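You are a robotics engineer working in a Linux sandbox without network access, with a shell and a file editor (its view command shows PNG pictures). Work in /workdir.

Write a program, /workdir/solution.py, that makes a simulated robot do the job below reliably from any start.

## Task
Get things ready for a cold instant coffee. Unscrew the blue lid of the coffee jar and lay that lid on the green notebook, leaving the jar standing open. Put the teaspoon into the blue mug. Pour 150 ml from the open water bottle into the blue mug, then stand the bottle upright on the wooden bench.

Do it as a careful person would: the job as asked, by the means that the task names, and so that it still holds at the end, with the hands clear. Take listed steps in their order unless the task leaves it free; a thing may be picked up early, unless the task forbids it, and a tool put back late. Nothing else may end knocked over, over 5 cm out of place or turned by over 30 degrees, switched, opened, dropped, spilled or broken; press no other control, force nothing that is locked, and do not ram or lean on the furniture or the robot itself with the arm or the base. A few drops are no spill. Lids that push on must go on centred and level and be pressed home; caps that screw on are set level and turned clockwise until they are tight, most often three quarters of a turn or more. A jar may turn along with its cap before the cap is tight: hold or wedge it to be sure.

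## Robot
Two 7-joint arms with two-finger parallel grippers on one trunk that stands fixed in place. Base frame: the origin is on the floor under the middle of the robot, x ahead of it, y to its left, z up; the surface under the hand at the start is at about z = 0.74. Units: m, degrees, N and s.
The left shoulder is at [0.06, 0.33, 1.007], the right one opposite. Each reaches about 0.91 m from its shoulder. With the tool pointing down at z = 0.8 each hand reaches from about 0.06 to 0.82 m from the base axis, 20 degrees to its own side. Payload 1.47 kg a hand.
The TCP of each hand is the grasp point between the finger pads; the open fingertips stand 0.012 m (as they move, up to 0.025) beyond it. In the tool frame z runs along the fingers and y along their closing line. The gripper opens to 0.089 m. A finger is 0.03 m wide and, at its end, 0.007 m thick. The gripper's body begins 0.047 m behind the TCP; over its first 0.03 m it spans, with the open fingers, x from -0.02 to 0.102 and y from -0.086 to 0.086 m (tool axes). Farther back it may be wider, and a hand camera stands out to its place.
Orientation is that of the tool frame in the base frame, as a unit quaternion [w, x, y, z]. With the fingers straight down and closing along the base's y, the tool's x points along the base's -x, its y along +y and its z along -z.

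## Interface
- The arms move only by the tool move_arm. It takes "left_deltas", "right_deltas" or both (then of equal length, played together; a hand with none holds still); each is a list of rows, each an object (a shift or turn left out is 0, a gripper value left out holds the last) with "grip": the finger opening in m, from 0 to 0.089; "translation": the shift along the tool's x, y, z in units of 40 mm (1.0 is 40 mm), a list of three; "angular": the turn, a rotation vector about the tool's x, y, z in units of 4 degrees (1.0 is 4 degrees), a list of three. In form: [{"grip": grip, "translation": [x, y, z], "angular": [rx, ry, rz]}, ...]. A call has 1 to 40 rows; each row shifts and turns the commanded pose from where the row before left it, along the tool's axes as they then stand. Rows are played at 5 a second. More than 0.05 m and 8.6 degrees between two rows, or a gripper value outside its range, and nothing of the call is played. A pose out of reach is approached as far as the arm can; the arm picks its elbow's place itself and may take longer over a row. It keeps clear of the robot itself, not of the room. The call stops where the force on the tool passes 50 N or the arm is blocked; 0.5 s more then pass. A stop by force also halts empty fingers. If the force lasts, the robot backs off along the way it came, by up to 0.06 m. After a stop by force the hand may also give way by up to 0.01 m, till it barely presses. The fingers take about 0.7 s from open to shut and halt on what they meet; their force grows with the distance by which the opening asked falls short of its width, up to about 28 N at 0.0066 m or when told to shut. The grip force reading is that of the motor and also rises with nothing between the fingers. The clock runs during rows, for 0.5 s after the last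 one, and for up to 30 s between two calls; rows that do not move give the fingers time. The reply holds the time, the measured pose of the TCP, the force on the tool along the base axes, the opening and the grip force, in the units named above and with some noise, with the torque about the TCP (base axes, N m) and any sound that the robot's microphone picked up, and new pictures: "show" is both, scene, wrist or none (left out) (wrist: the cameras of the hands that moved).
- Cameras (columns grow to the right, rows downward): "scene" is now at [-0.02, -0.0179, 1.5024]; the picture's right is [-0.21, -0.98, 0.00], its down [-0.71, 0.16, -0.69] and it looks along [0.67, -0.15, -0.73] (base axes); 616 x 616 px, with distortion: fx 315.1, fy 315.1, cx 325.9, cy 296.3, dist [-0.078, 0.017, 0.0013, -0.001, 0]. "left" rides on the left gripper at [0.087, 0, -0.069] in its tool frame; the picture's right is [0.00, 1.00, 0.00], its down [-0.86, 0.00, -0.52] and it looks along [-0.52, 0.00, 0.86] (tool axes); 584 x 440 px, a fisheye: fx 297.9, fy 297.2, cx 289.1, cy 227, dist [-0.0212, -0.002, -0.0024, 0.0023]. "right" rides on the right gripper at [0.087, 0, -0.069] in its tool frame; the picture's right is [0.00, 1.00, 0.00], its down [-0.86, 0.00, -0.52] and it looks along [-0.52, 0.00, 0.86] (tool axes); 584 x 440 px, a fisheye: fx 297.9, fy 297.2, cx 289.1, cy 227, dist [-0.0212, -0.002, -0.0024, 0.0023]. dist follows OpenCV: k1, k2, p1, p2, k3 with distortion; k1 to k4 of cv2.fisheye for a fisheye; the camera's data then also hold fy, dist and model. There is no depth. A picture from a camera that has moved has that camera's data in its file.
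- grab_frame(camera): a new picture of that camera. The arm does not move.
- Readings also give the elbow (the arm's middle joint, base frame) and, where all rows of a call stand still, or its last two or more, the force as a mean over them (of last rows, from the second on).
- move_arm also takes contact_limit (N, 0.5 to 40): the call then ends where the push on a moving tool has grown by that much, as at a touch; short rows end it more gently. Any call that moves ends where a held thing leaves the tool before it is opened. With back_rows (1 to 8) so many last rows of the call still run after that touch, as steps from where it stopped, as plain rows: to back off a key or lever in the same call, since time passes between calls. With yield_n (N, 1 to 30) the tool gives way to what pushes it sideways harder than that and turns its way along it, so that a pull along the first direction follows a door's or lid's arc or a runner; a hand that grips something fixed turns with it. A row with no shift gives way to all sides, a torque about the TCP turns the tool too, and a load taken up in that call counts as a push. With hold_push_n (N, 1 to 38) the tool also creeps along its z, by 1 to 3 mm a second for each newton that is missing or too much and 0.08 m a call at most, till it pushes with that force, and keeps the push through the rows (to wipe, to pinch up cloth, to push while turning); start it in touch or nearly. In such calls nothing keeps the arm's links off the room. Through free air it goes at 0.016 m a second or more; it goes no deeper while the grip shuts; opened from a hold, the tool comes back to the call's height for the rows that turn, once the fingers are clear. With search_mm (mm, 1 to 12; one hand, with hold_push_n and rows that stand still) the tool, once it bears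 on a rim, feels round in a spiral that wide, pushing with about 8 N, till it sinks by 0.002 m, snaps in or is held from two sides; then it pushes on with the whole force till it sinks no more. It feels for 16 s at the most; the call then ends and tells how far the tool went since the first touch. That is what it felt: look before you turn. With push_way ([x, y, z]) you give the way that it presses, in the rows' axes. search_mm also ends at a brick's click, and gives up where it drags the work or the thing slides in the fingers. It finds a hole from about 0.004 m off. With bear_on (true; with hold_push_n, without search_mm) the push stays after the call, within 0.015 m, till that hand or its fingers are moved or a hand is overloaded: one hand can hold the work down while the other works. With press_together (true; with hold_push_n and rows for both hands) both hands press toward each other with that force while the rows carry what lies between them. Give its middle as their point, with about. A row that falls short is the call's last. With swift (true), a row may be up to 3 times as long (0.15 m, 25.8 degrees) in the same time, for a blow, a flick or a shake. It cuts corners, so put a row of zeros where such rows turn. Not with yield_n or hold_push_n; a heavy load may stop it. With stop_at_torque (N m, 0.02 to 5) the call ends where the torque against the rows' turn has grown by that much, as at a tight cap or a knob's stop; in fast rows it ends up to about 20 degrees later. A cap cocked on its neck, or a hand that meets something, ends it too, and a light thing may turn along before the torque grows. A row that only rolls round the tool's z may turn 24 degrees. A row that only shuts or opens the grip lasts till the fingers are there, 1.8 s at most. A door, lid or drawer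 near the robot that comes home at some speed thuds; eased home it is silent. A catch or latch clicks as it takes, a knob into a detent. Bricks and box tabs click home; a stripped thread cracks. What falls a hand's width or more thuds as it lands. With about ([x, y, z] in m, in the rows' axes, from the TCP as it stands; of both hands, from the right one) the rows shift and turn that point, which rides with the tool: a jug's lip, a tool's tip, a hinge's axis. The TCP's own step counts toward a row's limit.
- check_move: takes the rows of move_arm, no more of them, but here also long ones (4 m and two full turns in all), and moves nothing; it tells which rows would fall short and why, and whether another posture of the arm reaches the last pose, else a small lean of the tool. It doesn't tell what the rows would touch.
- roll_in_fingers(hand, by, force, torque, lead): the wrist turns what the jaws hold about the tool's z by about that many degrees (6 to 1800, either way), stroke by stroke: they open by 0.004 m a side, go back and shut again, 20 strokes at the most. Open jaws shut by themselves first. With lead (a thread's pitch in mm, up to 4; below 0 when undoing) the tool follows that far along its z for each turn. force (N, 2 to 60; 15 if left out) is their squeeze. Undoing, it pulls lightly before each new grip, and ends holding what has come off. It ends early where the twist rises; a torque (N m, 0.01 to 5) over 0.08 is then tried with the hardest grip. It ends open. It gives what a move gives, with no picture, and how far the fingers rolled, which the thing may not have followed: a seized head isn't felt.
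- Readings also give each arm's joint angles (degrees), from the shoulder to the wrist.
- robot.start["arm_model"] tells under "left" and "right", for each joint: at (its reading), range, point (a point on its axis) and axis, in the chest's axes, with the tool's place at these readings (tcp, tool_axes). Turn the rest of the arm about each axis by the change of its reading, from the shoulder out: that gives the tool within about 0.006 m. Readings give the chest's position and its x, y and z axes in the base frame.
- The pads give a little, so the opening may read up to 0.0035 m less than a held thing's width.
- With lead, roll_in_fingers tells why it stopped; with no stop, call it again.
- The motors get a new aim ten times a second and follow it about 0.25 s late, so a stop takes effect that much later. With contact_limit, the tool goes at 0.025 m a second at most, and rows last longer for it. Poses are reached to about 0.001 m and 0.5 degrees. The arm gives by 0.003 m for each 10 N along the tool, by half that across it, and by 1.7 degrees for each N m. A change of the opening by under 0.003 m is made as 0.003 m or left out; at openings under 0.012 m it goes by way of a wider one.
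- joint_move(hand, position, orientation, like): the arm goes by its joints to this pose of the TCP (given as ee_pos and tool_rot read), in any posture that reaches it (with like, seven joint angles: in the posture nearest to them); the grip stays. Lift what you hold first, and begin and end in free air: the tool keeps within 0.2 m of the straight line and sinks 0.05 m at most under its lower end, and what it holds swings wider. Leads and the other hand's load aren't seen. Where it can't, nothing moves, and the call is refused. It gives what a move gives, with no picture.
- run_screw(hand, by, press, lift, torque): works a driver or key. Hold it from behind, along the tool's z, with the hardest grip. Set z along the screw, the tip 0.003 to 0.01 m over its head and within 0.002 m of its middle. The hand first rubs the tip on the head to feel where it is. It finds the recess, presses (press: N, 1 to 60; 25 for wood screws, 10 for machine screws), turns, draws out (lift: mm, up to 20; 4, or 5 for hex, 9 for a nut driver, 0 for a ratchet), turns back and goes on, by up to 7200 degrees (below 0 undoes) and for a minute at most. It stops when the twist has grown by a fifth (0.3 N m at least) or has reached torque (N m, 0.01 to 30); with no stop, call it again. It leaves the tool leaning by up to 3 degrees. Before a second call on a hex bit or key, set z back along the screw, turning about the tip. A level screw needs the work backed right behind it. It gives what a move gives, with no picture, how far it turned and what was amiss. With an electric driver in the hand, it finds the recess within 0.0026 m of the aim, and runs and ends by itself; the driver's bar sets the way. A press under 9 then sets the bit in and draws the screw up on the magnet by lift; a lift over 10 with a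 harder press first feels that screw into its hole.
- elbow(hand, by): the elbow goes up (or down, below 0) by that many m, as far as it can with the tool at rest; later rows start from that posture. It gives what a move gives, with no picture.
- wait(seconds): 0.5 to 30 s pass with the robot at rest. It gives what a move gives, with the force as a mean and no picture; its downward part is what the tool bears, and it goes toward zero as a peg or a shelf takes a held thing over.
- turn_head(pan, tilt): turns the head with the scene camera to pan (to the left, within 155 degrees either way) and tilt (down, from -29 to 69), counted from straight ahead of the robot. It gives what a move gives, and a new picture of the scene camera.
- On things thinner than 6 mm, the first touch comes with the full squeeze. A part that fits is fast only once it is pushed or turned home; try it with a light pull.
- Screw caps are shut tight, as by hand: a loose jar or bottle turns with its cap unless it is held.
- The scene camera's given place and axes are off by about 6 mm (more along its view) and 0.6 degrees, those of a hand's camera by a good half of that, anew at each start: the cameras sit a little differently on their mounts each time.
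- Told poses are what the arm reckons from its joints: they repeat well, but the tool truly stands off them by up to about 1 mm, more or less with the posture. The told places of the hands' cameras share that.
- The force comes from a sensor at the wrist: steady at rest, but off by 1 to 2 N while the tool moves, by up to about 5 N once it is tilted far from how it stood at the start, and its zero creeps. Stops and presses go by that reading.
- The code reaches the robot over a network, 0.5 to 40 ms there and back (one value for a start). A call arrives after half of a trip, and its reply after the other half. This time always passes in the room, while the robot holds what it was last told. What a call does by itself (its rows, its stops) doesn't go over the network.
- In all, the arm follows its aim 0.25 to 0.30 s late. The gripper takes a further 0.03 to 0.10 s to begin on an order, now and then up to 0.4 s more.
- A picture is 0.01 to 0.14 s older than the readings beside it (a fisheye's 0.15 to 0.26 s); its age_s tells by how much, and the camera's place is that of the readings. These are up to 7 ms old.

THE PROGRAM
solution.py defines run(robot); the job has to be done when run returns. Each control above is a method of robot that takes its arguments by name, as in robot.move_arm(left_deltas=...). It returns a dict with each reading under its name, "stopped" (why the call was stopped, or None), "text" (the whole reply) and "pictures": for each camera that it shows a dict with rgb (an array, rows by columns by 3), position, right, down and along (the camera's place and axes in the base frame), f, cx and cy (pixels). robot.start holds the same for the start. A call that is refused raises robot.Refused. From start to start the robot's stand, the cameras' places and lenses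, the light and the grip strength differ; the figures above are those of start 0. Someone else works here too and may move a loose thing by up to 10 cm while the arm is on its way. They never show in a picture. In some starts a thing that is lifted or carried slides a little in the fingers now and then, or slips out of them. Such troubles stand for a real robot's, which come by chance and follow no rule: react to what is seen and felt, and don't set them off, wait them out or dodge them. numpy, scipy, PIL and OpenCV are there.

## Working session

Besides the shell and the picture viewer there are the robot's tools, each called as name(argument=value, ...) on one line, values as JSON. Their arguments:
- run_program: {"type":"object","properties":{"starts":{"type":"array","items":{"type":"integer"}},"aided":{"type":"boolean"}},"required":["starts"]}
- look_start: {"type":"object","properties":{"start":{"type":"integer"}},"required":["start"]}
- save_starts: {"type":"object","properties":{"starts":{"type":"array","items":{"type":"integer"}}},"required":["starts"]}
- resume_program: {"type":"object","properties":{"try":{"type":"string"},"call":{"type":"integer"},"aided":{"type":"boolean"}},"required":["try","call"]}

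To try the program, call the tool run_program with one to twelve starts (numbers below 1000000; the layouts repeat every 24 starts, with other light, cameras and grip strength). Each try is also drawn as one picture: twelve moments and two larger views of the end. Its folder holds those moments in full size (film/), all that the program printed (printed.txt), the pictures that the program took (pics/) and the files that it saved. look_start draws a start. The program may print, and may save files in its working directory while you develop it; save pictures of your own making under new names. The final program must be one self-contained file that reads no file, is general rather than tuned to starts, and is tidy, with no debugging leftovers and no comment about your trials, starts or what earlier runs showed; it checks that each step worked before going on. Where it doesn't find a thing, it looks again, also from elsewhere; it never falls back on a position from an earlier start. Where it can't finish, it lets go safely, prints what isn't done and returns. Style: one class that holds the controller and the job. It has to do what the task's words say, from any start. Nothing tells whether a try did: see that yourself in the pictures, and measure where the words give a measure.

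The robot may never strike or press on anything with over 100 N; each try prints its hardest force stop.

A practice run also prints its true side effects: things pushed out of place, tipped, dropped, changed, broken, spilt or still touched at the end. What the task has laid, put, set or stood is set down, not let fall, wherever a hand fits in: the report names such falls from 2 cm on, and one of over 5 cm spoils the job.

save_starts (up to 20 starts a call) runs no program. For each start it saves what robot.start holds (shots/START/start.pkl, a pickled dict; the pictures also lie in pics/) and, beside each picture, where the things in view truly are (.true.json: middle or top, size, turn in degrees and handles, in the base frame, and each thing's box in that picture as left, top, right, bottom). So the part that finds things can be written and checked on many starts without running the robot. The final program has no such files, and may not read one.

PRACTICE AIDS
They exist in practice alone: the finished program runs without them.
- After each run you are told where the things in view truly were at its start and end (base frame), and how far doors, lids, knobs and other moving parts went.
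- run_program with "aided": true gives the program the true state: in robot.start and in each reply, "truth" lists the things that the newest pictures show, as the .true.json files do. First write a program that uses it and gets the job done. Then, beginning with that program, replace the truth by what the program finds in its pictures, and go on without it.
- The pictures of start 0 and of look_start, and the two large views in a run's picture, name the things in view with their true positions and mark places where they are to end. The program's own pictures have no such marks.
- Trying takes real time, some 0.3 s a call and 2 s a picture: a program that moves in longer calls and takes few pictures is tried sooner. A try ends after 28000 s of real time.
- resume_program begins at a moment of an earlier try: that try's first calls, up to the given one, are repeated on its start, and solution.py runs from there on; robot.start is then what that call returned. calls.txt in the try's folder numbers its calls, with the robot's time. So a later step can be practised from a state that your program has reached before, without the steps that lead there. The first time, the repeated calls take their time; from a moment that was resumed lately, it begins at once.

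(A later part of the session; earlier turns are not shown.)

```bash
cd /workdir && ls && wc -l src/*.py && cat src/q_spoon.py
```

```text
base.py
cal.pkl
cal1.py
cal2.py
cam.py
col.py
devtail.py
e1.py
e10.py
e2.py
e3.py
e4.py
e5.py
e6.py
e7.py
e8.py
e9.py
ed.py
fin.sh
k1.py
k10.py
k11.py
k12.py
k13.py
k2.py
k20.py
k21.py
k22.py
k23.py
k24.py
k25.py
k26.py
k27.py
k3.py
k30.py
k31.py
k32.py
k33.py
k34.py
k35.py
k36.py
k4.py
k5.pkl
k5.py
k6.py
k7.py
k8.py
k9.py
mk.sh
mont.py
mugs.py
off.py
pics
pv.py
runs
shots
sm.sh
solution.py
solution_029.py
solution_036.py
sp.pkl
src
src_024
src_027
src_029
src_036
start0
t1.py
t10.py
t2.py
t3.py
t4.py
t5.py
t6.py
t7.py
t8.py
t9.py
tab.py
v
vv.py
w1.py
w2.py
w3.py
w4.py
w5.py
w6.py
w7.py
w8.py
w9.py
x0.py
x1.py
x10.py
x11.py
x12.py
x2.py
x3.py
x4.py
x5.py
x6.py
x7.py
x8.py
x9.py
  220 src/a_head.py
  194 src/b_find.py
   25 src/c_spoon.py
   80 src/c_water.py
  134 src/m_core.py
  227 src/n_plan.py
   75 src/p_jar.py
  129 src/q_spoon.py
  114 src/r_pour.py
   67 src/s_job.py
 1265 total

    # ------------------------------------------------------------ the spoon

    def holding_spoon(self, hand, tip, azimuth, pitch):
        """Tool pose that has the spoon's tip at a point, the spoon pointing toward azimuth and down by pitch."""
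        own_tip, own_axes = self.load[hand].frame
        tool = aim(azimuth, pitch) @ own_axes.T
        return tip - tool @ own_tip, tool

    def ways_to_pinch(self, hand, grips, least):
        """Paths down to those grips on the spoon that suit an arm, have that much room and have not failed yet."""
        spoon = self.places["spoon"]
        for shift, swing, pitch in grips:
            pinch = pinching_pose(spoon, shift, swing, pitch)
            path, without = [shifted(pinch, 0.11 * UP), pinch], {"spoon", "bench"}
            if (comfortable(hand, pinch) and not any(alike(pinch, vain) for vain in self.vain_pinches)
                    and (swing % 180 == 0 or self.room(spoon_points(spoon + [0, 0, swing]), without) > least)
                    and self.clearance(hand, path, without) > least):
                yield path

    def pinch_spoon(self, usual):
        """Pinches the spoon's handle by a usual grip or by any, if it can be with the nearer hand, and lifts it."""
        spoon = self.places["spoon"]
        for hand in HANDS if wrist(pinching_pose(spoon, *USUAL_GRIPS[0]))[1] > -0.03 else HANDS[::-1]:
            self.grip(hand, PINCH_GAP)
            paths = list(self.ways_to_pinch(hand, *((USUAL_GRIPS, 0.003) if usual else (OTHER_GRIPS, 0))))
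            with suppress(NoWay):
                path = self.enter(hand, paths, {"spoon", "bench"})
                break
        else:
            raise NoWay("no hand has a clear way to the spoon", "spoon")
        self.vain_pinches.append(path[1])
        if usual:
            self.approach(hand, "spoon", path, 0.04, [hand])
        if usual or not self.move(hand, path[1], step=0.002, contact_limit=3):
            self.lower(hand, 0.014, 3)
        self.move(hand, shifted(self.pose(hand), 0.001 * UP))
        self.grasp(hand, "spoon", 0.008, path[0])
        self.vain_pinches.clear()
        place, tool = self.pose(hand)
        # The shutting fingers have turned the spoon square to their closing line.
        spoon[2] += (bearing(tool[:, 1]) - spoon[2]) % 180 - 90
        tip, axes = (spoon_tip(spoon) - place) @ tool, tool.T @ aim(spoon[2], -1)
        self.take(hand, "spoon", [tip + part @ axes.T for part in SPOON_PARTS], frame=(tip, axes), firm=usual)
        self.move(hand, shifted((place, tool), 0.008 * UP))
        self.make_room(hand)
        return hand

    def lay_spoon_out(self, hand):
        """Lays the spoon down on the nearest spot where there is room for the usual grip."""
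        spoon, paths = self.load[hand].place, {}
        spots = np.array(list(itertools.product(np.arange(0.3, 0.51, 0.04), np.arange(-0.4, 0.41, 0.04),
                                                (-150, -120, -90, -60, 60, 90, 120, 150))))
        efforts = np.linalg.norm(spots[:, :2] - spoon[:2], axis=1) + 0.001 * np.abs(wrapped(spots[:, 2] - spoon[2]))
        for spot in spots[np.argsort(efforts)][np.sort(efforts) > 0.04]:
            pinch = pinching_pose(spot, *USUAL_GRIPS[0])
            if len(paths) < 30 and any(comfortable(each, pinch) for each in HANDS):
                path = [self.holding_spoon(hand, spoon_tip(spot) + up * UP, spot[2], -1) for up in (0.02, 0.005)]
                needed = np.vstack([self.outline(hand, [pinch], False), spoon_points(spot)])
                if comfortable(hand, path[1]) and self.room(needed, {"bench"}) > 0.025:
                    paths[tuple(spot)] = path
        path = self.enter(hand, list(paths.values()), {"bench"})
        self.lower(hand, 0.045, 3)
        self.places["spoon"] = np.array(next(spot for spot in paths if paths[spot] is path))
        self.release(hand, 0.02)
        self.park(hand)
        self.find("spoon")

    def pick_spoon(self):
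        """Pinches the spoon's handle and raises it until it hangs upright; from a tight place it is fetched first."""
        try:
            hand = self.pinch_spoon(usual=True)
        except NoWay:
            self.lay_spoon_out(self.pinch_spoon(usual=False))
            hand = self.pinch_spoon(usual=True)
        spoon, paths = self.load[hand].place, []
        for back, azimuth in itertools.product((0, 0.05), (-150, 180, -120, 150, spoon[2])):
            drift = max(0.32 - spoon[0], 0) * heading(0) - back * heading(spoon[2])
            paths.append([self.pose(hand)])
            for part in (0.25, 0.5, 0.75, 1):
                way, pitch = spoon[2] + part * wrapped(azimuth - spoon[2]), 88 * part
                tip = at(spoon, 0.76) + part * drift + SPOON_TIP * np.cos(np.radians(pitch)) * heading(way)
                paths[-1].append(self.holding_spoon(hand, tip, way, pitch))
        paths.append([self.pose(hand), raised(self.pose(hand), 0.95)])
        self.move(hand, *self.enter(hand, paths, {"bench"})[1:], step=0.008, angle=5)
        return hand

    def see_spoon_lean(self, hand, azimuths):
        """Looks from up to three sides whether the spoon's handle leans over the mug's rim, and notes where."""
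        for swing in (10, -25, 40):
            self.watch(hand, self.places["mug"], swing)
            lean, mark = stem_azimuth(*self.look(hand), self.places["mug"], azimuths)
            if mark > 0.42:
                self.spoon_lean = lean - self.mug_handle
                self.places.pop("spoon", None)
                return True
        return False

    def fell_into_mug(self):
        """Whether a spoon that was lost close to the mug stands in it."""
        return (self.places.keys() >= {"spoon", "mug"}
                and np.linalg.norm(self.places["spoon"][:2] - self.places["mug"]) < 0.06
                and self.see_spoon_lean("right", np.arange(-180, 180, 1.5)))

    def put_spoon(self):
        """Lowers the spoon into the mug, leans it toward the far rim and lets it go."""
        if self.spoon_lean is not None:
            return
        for hand in [hand for hand, load in self.load.items() if not load.firm]:
            self.lay_spoon_out(hand)
        hand = next(iter(self.load), None) or self.pick_spoon()
        mug = self.places["mug"]
        self.watch(OTHER[hand], mug, 10)
        steps = ((0, 0.875, 88), (0, 0.8, 88), (0.018, 0.775, 66))
        paths = {azimuth: [self.holding_spoon(hand, at(mug, z) + out * heading(azimuth), azimuth, pitch)
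                           for out, z, pitch in steps] for azimuth in (-160, 180, -140, 160, -120)}
        path = self.enter(hand, list(paths.values()), {"load", "mug"})
        self.approach(hand, "mug", path[:2], 0.026, HANDS)
        if not self.move(hand, path[2], step=0.004, angle=3, contact_limit=3):
            self.lower(hand, 0.04, 2)
        lean = next(azimuth for azimuth in paths if paths[azimuth] is path) + 180
        self.release(hand, 0.012)
        self.spoon_lean = lean - self.mug_handle
        self.park(hand)
        if not self.stays("mug", self.look(OTHER[hand])):
            self.find("mug")
        if not self.see_spoon_lean(OTHER[hand], self.mug_handle + self.spoon_lean + np.arange(-36, 37, 1.5)):
            self.spoon_lean, self.places["spoon"] = None, np.append(mug, 0)
            raise RuntimeError("the spoon is not in the mug", "spoon")
```

```bash
cd /workdir && cat src/m_core.py src/s_job.py
```

```text
class NoWay(RuntimeError):
    """None of the paths offered to a hand is both clear and within its reach."""


class ColdCoffee:
    """The controller and the job. A setback is a RuntimeError with its reason and the things to look for anew."""

    def __init__(self, robot):
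        self.robot = robot
        self.state = robot.start
        self.mount = {hand: np.zeros(6) for hand in HANDS}
        self.gains = {hand: np.ones(3) for hand in HANDS}
        self.load = {}
        self.places = {}
        self.bottle_home = None
        self.clutter = np.empty((0, 2))
        self.lid_top = JAR_TOP
        self.lid_laid = False
        self.mug_handle = None
        self.vain_pinches = []
        self.spoon_lean = None
        self.pour_azimuth = None
        self.tilt = 0
        self.steepest = None
        self.poured = 0

    # ------------------------------------------------------------ readings

    def pose(self, hand, state=None):
        state = state or self.state
        w, x, y, z = state[hand + "_tool_rot"]
        return np.array(state[hand + "_ee_pos"], float), Rotation.from_quat([x, y, z, w]).as_matrix()

    def gap(self, hand):
        return self.state[hand + "_finger_gap"]

    def load_parts(self, hand):
        return self.load[hand].parts if hand in self.load else []

    def view(self, hand, state, blanked=HANDS, solids=()):
        """A hand camera's picture with its corrected pose; the hands, their loads and these solids are blanked out."""
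        picture = state["pictures"][hand]
        axes = Rotation.from_matrix([picture[name] for name in ("right", "down", "along")]).as_matrix()
        view = SimpleNamespace(
            hand=hand, lens=picture["dist"][:4],
            place=picture["position"] + self.mount[hand][:3] @ axes,
            axes=Rotation.from_rotvec(self.mount[hand][3:]).as_matrix() @ axes,
            focal=np.array([picture["f"], picture["fy"]]), centre=np.array([picture["cx"], picture["cy"]]),
            rgb=(picture["rgb"] * self.gains[hand]).astype(np.float32))
        height, width = view.rgb.shape[:2]
        hidden = np.ones((height, width), np.uint8)
        cv2.circle(hidden, (width // 2, height // 2), int(1.03 * picture["f"]), 0, -1)
        solids = list(solids)
        for owner in blanked:
            place, tool = self.pose(owner, state)
            parts = hand_parts(state[owner + "_finger_gap"])
            parts = (parts[:7] if owner == hand else parts) + self.load_parts(owner)
            solids += [part @ tool.T + place for part in parts]
        for points in solids:
            points = points[(points - view.place) @ view.axes[2] > 0.005]
            if len(points):
                cv2.fillConvexPoly(hidden, cv2.convexHull(project(view, points).astype(np.int32)), 1)
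        view.rgb[cv2.dilate(hidden, np.ones((7, 7))) > 0] = np.nan
        red, green, blue = cv2.split(np.log(cv2.GaussianBlur(view.rgb, (5, 5), 0.8) + 3))
        light = (red + 2 * green + blue) / 4
        edge = np.hypot(cv2.Sobel(light, -1, 1, 0), cv2.Sobel(light, -1, 0, 1)) / 8
        edge = cv2.GaussianBlur(ramp(edge, 0.02, 0.08), (3, 3), 0)
        view.layers = cv2.merge([blue - red, green - red, light, edge])
        return view

    # ------------------------------------------------------------ plain moves

    def play(self, rows, **options):
        """Plays lists of rows, one for each hand named; tells whether the arm was stopped."""
        count = max(map(len, rows.values()))
        for first in range(0, count, 40):
            deltas = {hand + "_deltas": (own + [{}] * (count - len(own)))[first:first + 40]
                      for hand, own in rows.items()}
            self.state = self.robot.move_arm(**deltas, **options)
            stopped = self.state["stopped"] or ""
            for hand, load in self.load.items():
                if self.gap(hand) < load.gap - 0.005 or "left the tool" in stopped and hand in rows:
                    self.lose(hand)
            if stopped:
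                return True
        return False

    def take(self, hand, name, parts, **notes):
        """Notes that a hand now holds a thing, whose convex parts are given in the tool frame."""
        self.load[hand] = SimpleNamespace(name=name, parts=parts, gap=self.gap(hand), rest=self.pose(hand),
                                          place=self.places.pop(name), **notes)

    def lose(self, hand):
        """Takes the hand away from where a thing has slipped out of it."""
        load = self.load.pop(hand)
        self.places[load.name] = np.concatenate([self.pose(hand)[0][:2], load.place[2:]])
        self.grip(hand, min(load.gap + 0.026, OPEN))
        self.move(hand, backed(self.pose(hand), 0.1), contact_limit=8)
        raise RuntimeError(f"the {load.name} has slipped out of the fingers", load.name)

    def move(self, hand, *poses, step=0.03, angle=6, **options):
        return self.play({hand: rows_along([self.pose(hand), *poses], step, angle)}, **options)

    def grip(self, hand, gap):
        self.play({hand: [{"grip": gap}]})
        return self.gap(hand)

    def snapshot(self, *hands):
        self.play({hand: [{}, {}] for hand in hands}, show="wrist")
        return self.state

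    def look(self, *hands, seeking=None):
        """New pictures of these hands; when the spoon is sought, what may hide it or pass for it is blanked out."""
        state, solids = self.snapshot(*hands), []
        if seeking == "spoon":
            solids += [tube(radius, np.linspace(BENCH, top, 4)) + at(self.places[name], 0)
                       for name in self.places.keys() & {"jar", "mug", "bottle"} for radius, top in SHAPES[name]]
            solids += list(lifted(self.clutter[:, None] + grid(*[[-0.005, 0.005]] * 2).reshape(-1, 2), BENCH + 0.015))
        return [self.view(hand, state, solids=solids) for hand in hands]

    def calibrate(self):
        """Looks over the bench with both hands and works out each camera's mount error and colour cast."""
        shots = [self.state]
        for y, z, azimuth, pitch in ((0.2, 1.03, 150, 75), (0.22, 1.02, 55, 58), (0.23, 1.01, 90, 35)):
            self.play({hand: rows_along([self.pose(hand), (np.array([0.43, side * y, z]),
                                                           aim(-side * azimuth, pitch))], 0.03, 6)
                       for hand, side in SIDE.items()})
            shots.append(self.snapshot(*HANDS))
        views = [self.view(hand, shot) for shot in shots for hand in HANDS]
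        self.gains = {hand: white_balance([view for view in views if view.hand == hand]) for hand in HANDS}
        self.mount = mount_errors(views)
        return [self.view(hand, shot) for shot in shots for hand in HANDS]

    # ------------------------------------------------------------ the job

    def survey(self):
        views, guesses = self.calibrate(), {}
        for name, cues in CUES.items():
            chosen = [view for view in views if view.hand == "left" or name != "spoon"]
            if not self.recognise(name, chosen, MIDDLE, 0.7):
                guesses[name] = locate(cues, chosen, MIDDLE, 0.7)[0]
        for hand in HANDS:
            self.park(hand)
        for name, guess in guesses.items():
            self.find(name, guess)
        cells = clutter(views)
        self.clutter = cells[cKDTree([place[:2] for place in self.places.values()]).query(cells)[0] > 0.1]

    def review(self):
        """Takes the free hands out of the way and makes sure of the tall things that they could knock."""
        for hand in HANDS:
            if hand not in self.load:
                self.park(hand)
        if not self.load:
            views = self.look(*HANDS)
            for name in ("mug", "bottle"):
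                if name in self.places and not self.stays(name, views):
                    self.find(name)

    def attempt(self, step):
        """Does a step; after a setback, looks anew for the thing that it names and takes the step up again."""
        lost = []
        for left in reversed(range(TRIES)):
            try:
                while lost:
                    self.find(lost[-1])
                    lost.pop()
                if self.places:
                    self.review()
                return step()
            except RuntimeError as setback:
                if not left:
                    raise
                reason, *names = setback.args
                print(f"Trying again: {reason}.")
                lost += names

    def let_go(self):
        for hand in HANDS:
            try:
                if hand in self.load:
                    self.put_back(hand)
                self.park(hand)
            except (RuntimeError, self.robot.Refused) as setback:
                print(f"The {hand} hand stays where it is: {setback.args[0]}.")

    def run(self):
        steps = {"finding the things": self.survey, "laying the jar's lid on the notebook": self.open_jar,
                 "putting the spoon into the mug": self.put_spoon, "pouring the water": self.pour_water,
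                 "standing the bottle on the bench": self.stand_bottle, "a last look at the lid": self.open_jar}
        for done, step in enumerate(steps.values()):
            try:
                self.attempt(step)
            except (RuntimeError, self.robot.Refused) as setback:
                print(f"Giving up: {setback.args[0]}. Not done: {', '.join(list(steps)[done:])}.")
                break
        else:
            print(f"Done; the mug holds about {self.poured:.0f} ml.")
        self.let_go()
```

```bash
cd /workdir && cat src/n_plan.py src/c_spoon.py
```

```text
    # ------------------------------------------------------------ planned moves

    def shape(self, name):
        """Offset, radius and top of the cylinders round a thing; the mug has its handle and perhaps the spoon's."""
        parts = [(0, 0, *cylinder) for cylinder in SHAPES[name]]
        if name == "mug":
            parts += [(self.mug_handle, out, 0.009, 0.826) for out in (0.048, 0.058, 0.069)]
            if self.spoon_lean is not None:
                parts += [(self.mug_handle + self.spoon_lean, out, 0.012, 0.875) for out in (0.04, 0.055)]
        return [(out * heading(azimuth)[:2], radius, top) for azimuth, out, radius, top in parts]

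    def outline(self, hand, poses, loaded=True):
        parts = np.vstack(hand_parts(self.gap(hand)) + self.load_parts(hand) * loaded)
        return np.vstack([parts @ tool.T + place for place, tool in poses])

    def room(self, points, without=()):
        """Least distance of points from the bench and the things on it."""
        points = points[points[:, 2] < 1.0]
        beside = cKDTree(self.clutter).query(points[:, :2], distance_upper_bound=0.05)[0] - 0.005
        gaps = [max(np.maximum(beside, points[:, 2] - 0.776).min(initial=1), 0.001)]
        if "bench" not in without:
            gaps.append(points[:, 2].min(initial=1) - BENCH)
        for name in self.places.keys() - without:
            offsets = points[:, :2] - self.places[name][:2]
            if name == "notebook":
                offsets = np.maximum(np.abs(offsets @ turn("z", self.places[name][2])[:2, :2]) - NOTEBOOK_HALF, 0)
            for middle, radius, top in self.shape(name):
                beside = np.linalg.norm(offsets - middle, axis=1) - radius
                gaps.append(np.maximum(beside, points[:, 2] - top).min(initial=1))
        return min(gaps)

    def clearance(self, hand, path, without=()):
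        """Least distance of a hand and its load on a path from the bench, the things and the other hand."""
        points = self.outline(hand, [path[0], *between(path, 0.015, 6)], "load" not in without)
        other = cKDTree(self.outline(OTHER[hand], [self.pose(OTHER[hand])]))
        return min(other.query(points, distance_upper_bound=0.05)[0].min() - 0.01, self.room(points, without))

    def roomiest(self, hand, paths, enough, without=()):
        """The paths that touch nothing: those with enough room in their order, then the tighter ones."""
        tight = []
        for path in paths:
            room = self.clearance(hand, path, without)
            if room >= enough:
                yield path
            elif room > 0:
                tight.append((round(room, 3), path))
        yield from (path for _, path in sorted(tight, key=lambda pair: -pair[0]))

    def reaches(self, hand, path):
        """Whether an arm can follow a path, and without bringing its wrist to the trunk."""
        if any(np.linalg.norm(wrist(pose)[:2]) < 0.15 for pose in between(path, 0.05, 15)):
            return False
        rows = rows_along([self.pose(hand), *path], 0.2, 30)
        return "fall short" not in self.robot.check_move(**{hand + "_deltas": rows[:40]})["text"]

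    def routes(self, hand, goal):
        """Ways to a pose: straight, over the top or by way of home; a load rather goes round a thing than over it."""
        here = self.pose(hand)
        yield [here, goal]
        if hand in self.load:
            middle = (here[0] + goal[0])[:2] / 2
            hub = min((self.places[name] for name in ("jar", "mug")), key=lambda place: np.linalg.norm(place - middle))
            first, last, z = bearing(here[0][:2] - hub), bearing(goal[0][:2] - hub), max(here[0][2], goal[0][2])
            for radius, turns in itertools.product((0.1, 0.14, 0.17), (-360, 360)):
                arc = np.linspace(first, first + (last - first) % turns, 7)[1:-1]
                yield [here, raised(here, z), *((at(hub, z) + radius * heading(a), goal[1]) for a in arc), goal]
        for z in (1.02, 1.1):
            yield [here, raised(here, z), raised(goal, z), goal]
        if hand not in self.load:
            yield [here, raised(here, 1.05), home(hand), raised(goal, 1.05), goal]

    def travel(self, hand, route):
        """Follows a route: briskly above the things, slowly and feeling for contact among them."""
        poses = list(between([self.pose(hand), *route], 0.03, 6))
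        for low, leg in itertools.groupby(poses, lambda pose: self.outline(hand, [pose])[:, 2].min() < ABOVE_ALL):
            if self.move(hand, *leg, step=0.031, angle=6.5, **({"contact_limit": 12} if low else {})):
                self.move(hand, shifted(self.pose(hand), 0.02 * UP), contact_limit=12)
                raise RuntimeError(f"the {hand} arm has met something")

    def make_room(self, hand):
        """Edges a hand away if it stands too close to something."""
        here = self.pose(hand)
        if self.clearance(hand, [here]) > 0:
            return
        ways = [-here[1][:, 2], UP, *map(heading, range(0, 360, 45))]
        rooms = [sum(self.clearance(hand, [shifted(here, by * way)]) for by in (0.01, 0.025, 0.05)) for way in ways]
        self.move(hand, shifted(here, 0.05 * ways[np.argmax(rooms)]), contact_limit=8)

    def enter(self, hand, paths, without=()):
        """Takes a hand to the start of the best of these paths that the arm can follow; gives that path."""
        self.make_room(hand)
        for remedy in (None, self.raise_elbow, self.unwind):
            if remedy:
                remedy(hand)
            for path in self.roomiest(hand, paths, 0.009, without):
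                enough = min(0.022, *(self.clearance(hand, [pose]) for pose in (self.pose(hand), path[0]))) - 0.002
                for route in itertools.islice(self.roomiest(hand, self.routes(hand, path[0]), max(enough, 0.001)), 4):
                    if self.reaches(hand, route[1:] + path[1:]):
                        self.travel(hand, route[1:])
                        return path
        raise NoWay(f"the {hand} hand has no clear way", *(self.places.keys() & without))

    def raise_elbow(self, hand):
        self.state = self.robot.elbow(hand=hand, by=0.3)

    def unwind(self, hand):
        """Takes an empty hand up and then home by the joints, into the arm's usual posture."""
        if hand in self.load:
            return
        here, (place, tool) = self.pose(hand), home(hand)
        lifts = [[here, raised(shifted(here, by * heading(azimuth)), place[2] - 0.02)]
                 for by, azimuth in ((0, 0), (0.08, 0), (0.08, 90 * SIDE[hand]), (0.08, 180))]
        for lift in self.roomiest(hand, lifts, 0.009):
            if self.reaches(hand, lift[1:]):
                self.travel(hand, lift[1:])
                x, y, z, w = Rotation.from_matrix(tool).as_quat().tolist()
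                with suppress(self.robot.Refused):
                    self.state = self.robot.joint_move(hand=hand, position=place.tolist(), orientation=[w, x, y, z],
                                                       like=USUAL_POSTURE)
                return

    def park(self, hand):
        self.enter(hand, [[home(hand)]])
        self.raise_elbow(hand)
        if np.abs(np.subtract(self.state[hand + "_joint angles"], USUAL_POSTURE)).max() > 90:
            self.unwind(hand)

    def lower(self, hand, by, force):
        """Lowers a hand gently until it or its load touches; tells whether it did."""
        return self.move(hand, shifted(self.pose(hand), -by * UP), step=0.0015, contact_limit=force)

    def release(self, hand, by):
        """Opens the fingers a little and draws them back."""
        self.grip(hand, min(self.load.pop(hand).gap + by, OPEN))
        self.move(hand, backed(self.pose(hand), 0.1), contact_limit=8)

    # ------------------------------------------------------------ finding and approaching

    def watch(self, hand, place, swing=0):
        """Takes a hand to where its camera has a good view of a place."""
        self.enter(hand, [[lookout(at(place, 0.82), SIDE[hand] * (swing + change - 90), 55, distance)]
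                          for distance in (0.35, 0.42) for change in (0, -20, 20, -40, 40)])

    def cues(self, name):
        return partial(lid_cues, top=self.lid_top) if name == "lid" else CUES[name]

    def recognise(self, name, views, middle, reach):
        """Notes where the pictures show a thing; tells whether they show it clearly."""
        if name == "lid":
            self.lid_top = max((BENCH + LID_HEIGHT, NOTEBOOK_TOP + LID_HEIGHT, JAR_TOP + 0.004),
                               key=lambda top: locate(partial(lid_cues, top=top), views, middle, reach)[1])
        for hands in (HANDS, ["left"], ["right"]):
            chosen = [view for view in views if view.hand in hands]
            place, mark = locate(self.cues(name), chosen, middle, reach) if chosen else (None, 0)
            if mark > (0.52 if len(chosen) == len(views) else 0.56):
                self.places[name] = place
                if name == "mug":
                    self.mug_handle = handle_azimuth(chosen, place)
                return True
        return False

    def find(self, name, guess=MIDDLE):
        """Looks for a thing about where it was, then from other sides, and at last all over the bench."""
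        place = self.places.get(name, guess)
        for spot, swings, reach in ((place, (-25, 25), 0.15), (place, (-55, 0, 45), 0.25),
                                    *((half, (-40, 30), 0.4) for half in BENCH_HALVES)):
            with suppress(NoWay):
                if self.search(name, spot, swings, reach) or name == "spoon" and self.fell_into_mug():
                    return
        raise RuntimeError(f"the {name} is not to be seen")

    def search(self, name, spot, swings, reach):
        """Looks about a spot with the free hands from several sides; tells whether the thing is there."""
        hands, views = [hand for hand in HANDS if hand not in self.load], []
        for swing in swings:
            for hand in hands:
                self.watch(hand, spot, swing)
            views += self.look(*hands, seeking=name)
        for hand in hands:
            self.park(hand)
        return (self.recognise(name, views, spot, reach)
                or name == "spoon" and self.check_spoon(locate(spoon_cues, views, spot, reach)[0]))

    def check_spoon(self, guess):
        """Takes a close look from two sides at what may be the spoon; in a shadow it is faint from afar."""
        for hand in HANDS if guess[1] > -0.05 else HANDS[::-1]:
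            place, views = guess, []
            for azimuths in ((-80, -60, -100), (-130, -150, -110)):
                self.enter(hand, [[lookout(at(place, BENCH), SIDE[hand] * azimuth, 72, distance)]
                                  for distance in (0.25, 0.32) for azimuth in azimuths])
                views += self.look(hand, seeking="spoon")
                place = locate(spoon_cues, views, place, 0.1)[0]
            self.park(hand)
            if self.recognise("spoon", views, place, 0.02):
                return True
        return False

    def stays(self, name, views):
        """Whether the pictures still show a thing where it is thought to be."""
        place = self.places[name]
        mark = best_place(self.cues(name), views, place[None])[1]
        found, best = locate(self.cues(name), views, place, 0.045)
        play = 0.015 if name in ("notebook", "spoon") else 0.009
        return mark > max(best - 0.08, 0.42) or best > 0.42 and np.linalg.norm((found - place)[:2]) < play

    def confirm(self, name, *hands):
        if not self.stays(name, self.look(*hands)):
            raise RuntimeError(f"the {name} is not where it was", name)

    def approach(self, hand, name, path, step, watchers):
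        """Follows a path toward a thing in short steps, looking after each; backs off if it has moved."""
        done = []
        for pose in [path[0], *between(path, step, 30)]:
            if (done and self.move(hand, pose, contact_limit=8)
                    or not self.stays(name, self.look(*watchers, seeking=name))):
                self.move(hand, *done[::-1], path[0], contact_limit=8)
                raise RuntimeError(f"the {name} is not where it was", name)
            done.append(pose)

    def grasp(self, hand, name, width, clear):
        """Shuts the fingers on a thing of that width; else opens them and goes back to the clear pose."""
        gap = self.gap(hand)
        if abs(self.grip(hand, 0) - width) > 0.005:
            self.grip(hand, gap)
            self.move(hand, clear, contact_limit=8)
            raise RuntimeError(f"the {name} is not in the fingers", name)


# ---------------------------------------------------------------- ways to hold the spoon
# Its bowl and handle as points in the axes of a tool that points along it and is at its tip.
SPOON_PARTS = [box((-0.008, 0.002), (-0.015, 0.015), (-0.045, 0)),
               box((-0.008, 0.002), (-0.005, 0.005), (-0.14, -0.045))]
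PINCH_GAP = 0.034
# A grip is a shift toward the bowl, a turn away from the spoon's azimuth and the fingers' pitch.
# Only the usual ones let the spoon hang upright in the mug; the others serve to fetch it from a tight place.
USUAL_GRIPS = list(itertools.product([0], (0, -20, 20, -35, 35), (45, 55, 65)))
OTHER_GRIPS = list(itertools.product((0, 0.02, -0.025), (0, 180), (90, 70, 50, 35)))


def spoon_tip(spoon):
    return at(spoon, 0.752) + SPOON_TIP * heading(spoon[2])


def spoon_points(spoon):
    return spoon_tip(spoon) + np.vstack(SPOON_PARTS) @ aim(spoon[2], 0).T


def pinching_pose(spoon, shift, swing, pitch):
    """Tool pose with the lowest corners of the fingers on either side of the handle, a little over the bench."""
    tool = aim(spoon[2] + swing, pitch)
    return at(spoon, BENCH + 0.008) + shift * heading(spoon[2]) - tool @ [-0.015, 0, fingertip(PINCH_GAP)], tool
```

```bash
cd /workdir && cat x12.py mk.sh fin.sh sm.sh k36.py; cat devtail.py; ls runs | tail -30
```

```text
class Dev(ColdCoffee):
    """drops the spoon on purpose at chosen parts of the carry, to practise the recovery"""
    def truth(s,tag):
        st=s.snapshot(*[h for h in HANDS])
        for t in st.get('truth',[]):
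            if t['name']=='teaspoon': trace('TRUTH',tag,t.get('centre'),t.get('yaw'),t.get('tilt'),t.get('foot_top_z'),t.get('handles'))
    def travel(s,hand,route):
        if hand in s.load and s.load[hand].firm and s.drops and np.linalg.norm(route[-1][0][:2]-s.places['mug'][:2])<0.08:
            poses=list(between([s.pose(hand),*route],0.01,3)); f=s.drops.pop(0)
            ColdCoffee.travel(s,hand,poses[:max(1,int(f*len(poses)))])
            trace('DROP',f,hand,s.pose(hand)[0])
            s.state=s.robot.move_arm(**{hand+'_deltas':[{'grip':0.016},{},{},{},{},{}]})
            s.lose(hand)
        ColdCoffee.travel(s,hand,route)
    def pinch_spoon(s,grips,firm):
        s.truth('before pinch'); trace('PINCH',firm,s.places['spoon'])
        h=ColdCoffee.pinch_spoon(s,grips,firm); trace('PINCHED',h,s.load[h].gap,s.load[h].rest[1][:,2]); return h
    def go(s):
        import random
        global TRIES
        TRIES=12
        rnd=random.Random(int(1e4*abs(s.state['right_ee_pos'][0]+s.state['left_ee_pos'][1])))
        s.drops=[rnd.uniform(0.25,0.95) for _ in range(3)]
        s.survey()
        try: s.attempt(s.put_spoon); print('spoon in, lean',s.spoon_lean+s.mug_handle)
        except RuntimeError as e: print('FAILED',e.args,'drops left',len(s.drops))
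        s.truth('end')
        s.let_go()
#!/bin/bash
# mk.sh X.py [run call]
cat src/*.py "$1" devtail.py > solution.py
if [ -n "$2" ]; then python3 - "$2" "$3" >> solution.py <<'P'
import sys,pickle,base64,glob
log,ex=pickle.load(open(glob.glob(f'/workdir/runs/{sys.argv[1]}*')[0]+'/log.pkl','rb'))
print('RESUME=%r'%base64.b64encode(pickle.dumps(log[int(sys.argv[2])]['mem'])))
P
fi
python3 -c "import solution"
#!/bin/bash
cd /workdir; cat src/*.py > solution.py; printf '\n\ndef run(robot):\n    ColdCoffee(robot).run()\n' >> solution.py; python3 -c "import solution"
#!/bin/bash
# sm.sh NNN : summary of the traces
for d in runs/$1*; do echo "== $d"; python3 - $d <<'P'
import sys,re
L=open(sys.argv[1]+'/trace.txt').read().splitlines();out=[];low={}
for l in L:
    w=l.split()
    if len(w)<2:continue
    if w[1]=='locate':
        m=float(l.split(']')[1].split()[0]);low[w[2]]=min(low.get(w[2],1),m)
    elif w[1]=='pour_share':out.append('%.1f°=%.0f'%(float(w[2]),float(w[3]))+('' if w[4]=='20' else 'az'+w[4]))
    elif w[1]=='water_line':
        if w[2]=='None':out.append('?')
    elif w[1]=='lower':out.append('%s:z%s%s'%(w[0],l.split()[-1].rstrip(']') or l.split()[-2],'' if w[3]=='True' else ' NOTOUCH'))
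    elif w[1]=='stem_azimuth':out.append('stem%s/%s'%(w[2][:-4],w[3][:4]))
    elif w[1]=='bottle_grasp':
        g=w[2][:5]
        if g!=low.get('g'):out.append('g'+g);low['g']=g
    elif w[1]=='STOP':
        if 'changed by as much' not in l:out.append(l[:70])
    elif w[1]!='take':out.append(l.replace('PRINT ','').replace('Trying again: ','')[:70])
low.pop('g',0);print(' | '.join(out));print('  low:',*['%s %.2f'%k for k in low.items()])
P
done
from k33 import *
import warnings;warnings.simplefilter('ignore')
# all-round stem marks: mug empty vs spoon in it, right camera at lookout range
for run in sorted(glob.glob('runs/027_*')+glob.glob('runs/026_*')+glob.glob('runs/045_start[12]')):
    c,out=ctrl(run,700);E=[];F=[]
    for st in out[4:]:
        m=st['mem']
        if 'right' not in st['pictures'] or 'mug' not in m['places'] or m['load']:continue
        v=c.view('right',st);d=S.at(m['places']['mug'],0.83)-v.place
        if np.linalg.norm(d)>0.45 or d@v.axes[2]/np.linalg.norm(d)<0.93:continue
        l,k=S.stem_azimuth(v,m['places']['mug'],np.arange(-180,180,1.5))
        (E if m['spoon_lean'] is None else F).append('%d/%.2f'%(l,k))
    print(run[5:],'empty',*E[:9],'| in',*F[:3])


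# ---- development recorder
import pickle as _pk,copy as _cp,base64 as _b64,traceback as _tb
np.set_printoptions(precision=4,suppress=True,linewidth=170,legacy='1.25')
_T=[];_R=[None]
def trace(*a): _T.append('%d '%_R[0].n+' '.join(('%.3f'%x if isinstance(x,float) else str(x)) for x in a))
def _wrap(name,fmt):
    f=globals()[name]
    def g(*a,**k):
        r=f(*a,**k);trace(name,*fmt(a,r));return r
    globals()[name]=g
_wrap('locate',lambda a,r:(getattr(a[0],'__name__','lid')[:-5] or 'lid',len(a[1]),a[3],r[0],float(r[1]),np.round((r[0]-a[2][:len(r[0])])[:2]*1000)))
_wrap('water_line',lambda a,r:(r and '%.4f'%r,))
_wrap('bottle_grasp',lambda a,r:(r and '%.4f'%r,))
_wrap('stem_azimuth',lambda a,r:(float(r[0]),float(r[1])))
def _wrapm(name,fmt):
    f=getattr(ColdCoffee,name)
    def g(s,*a,**k):
        r=f(s,*a,**k);t=fmt(s,a,r)
        if t:trace(name,*t)
        return r
    setattr(ColdCoffee,name,g)
_wrapm('stays',lambda s,a,r:None if r else (a[0],'NO'))
_wrapm('lower',lambda s,a,r:(a[0],r,s.pose(a[0])[0]))
_wrapm('take',lambda s,a,r:(a[1],s.gap(a[0])))
_wrapm('make_room',lambda s,a,r:a)
_wrapm('unwind',lambda s,a,r:(a[0],s.state[a[0]+'_joint angles']))
_wrapm('check_spoon',lambda s,a,r:(r,))
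_wrapm('pour_share',lambda s,a,r:(float(s.steepest),float(s.poured),s.pour_azimuth))
_print=print
def print(*a): trace('PRINT',*a);_print(*a)
class _Rec:
    def __init__(s,r): s.r=r;s.start=r.start;s.Refused=r.Refused;s.log=[];s.n=0;s.c=None;s.keep('start',{},r.start)
    def keep(s,name,k,st):
        d={a:b for a,b in st.items() if a not in('pictures','arm_model')}
        d['pictures']={h:{a:b for a,b in p.items() if a!='rgb'} for h,p in st.get('pictures',{}).items()}
        d['call']=name;d['n']=s.n;d['opts']={a:(b if 'deltas' not in a else len(b)) for a,b in k.items()};s.log.append(d)
        if st.get('stopped'):trace('STOP',st['stopped'][:90])
        if st.get('heard'):trace('HEARD',st['heard'])
    def mem(s): s.log[-1]['mem']=_cp.deepcopy({a:b for a,b in vars(s.c).items() if a not in('robot','state','extra')})
    def __getattr__(s,name):
        def f(**k):
            s.mem();st=getattr(s.r,name)(**k);s.n+=1;s.keep(name,k,st);return st
        return f
    def save(s,**extra): open('trace.txt','w').write('\n'.join(_T)+'\n');s.mem();_pk.dump((s.log,extra),open('log.pkl','wb'))
def run(robot):
    r=_R[0]=_Rec(robot);c=Dev(r);r.c=c
    if 'RESUME' in globals(): vars(c).update(_pk.loads(_b64.b64decode(RESUME)))
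    try: c.go()
    except Exception: trace(_tb.format_exc());_print(_tb.format_exc()[-400:])
    finally: r.save(mount=c.mount,gains=c.gains,extra=getattr(c,'extra',None))
033_start120028
033_start60
033_start62
033_start63
034_start120028
035_start120028
036_start120028
036_start14410
036_start14419
036_start21612
036_start21614
036_start28816
036_start36020
036_start43223
036_start7204
036_start7213
036_start7215
036_start7217
037_start28816
038_start28816
039_start28816
040_start28816
041_start28816
042_start28816
043_start28816
044_start28816
045_start0
045_start1
045_start2
045_start3
```

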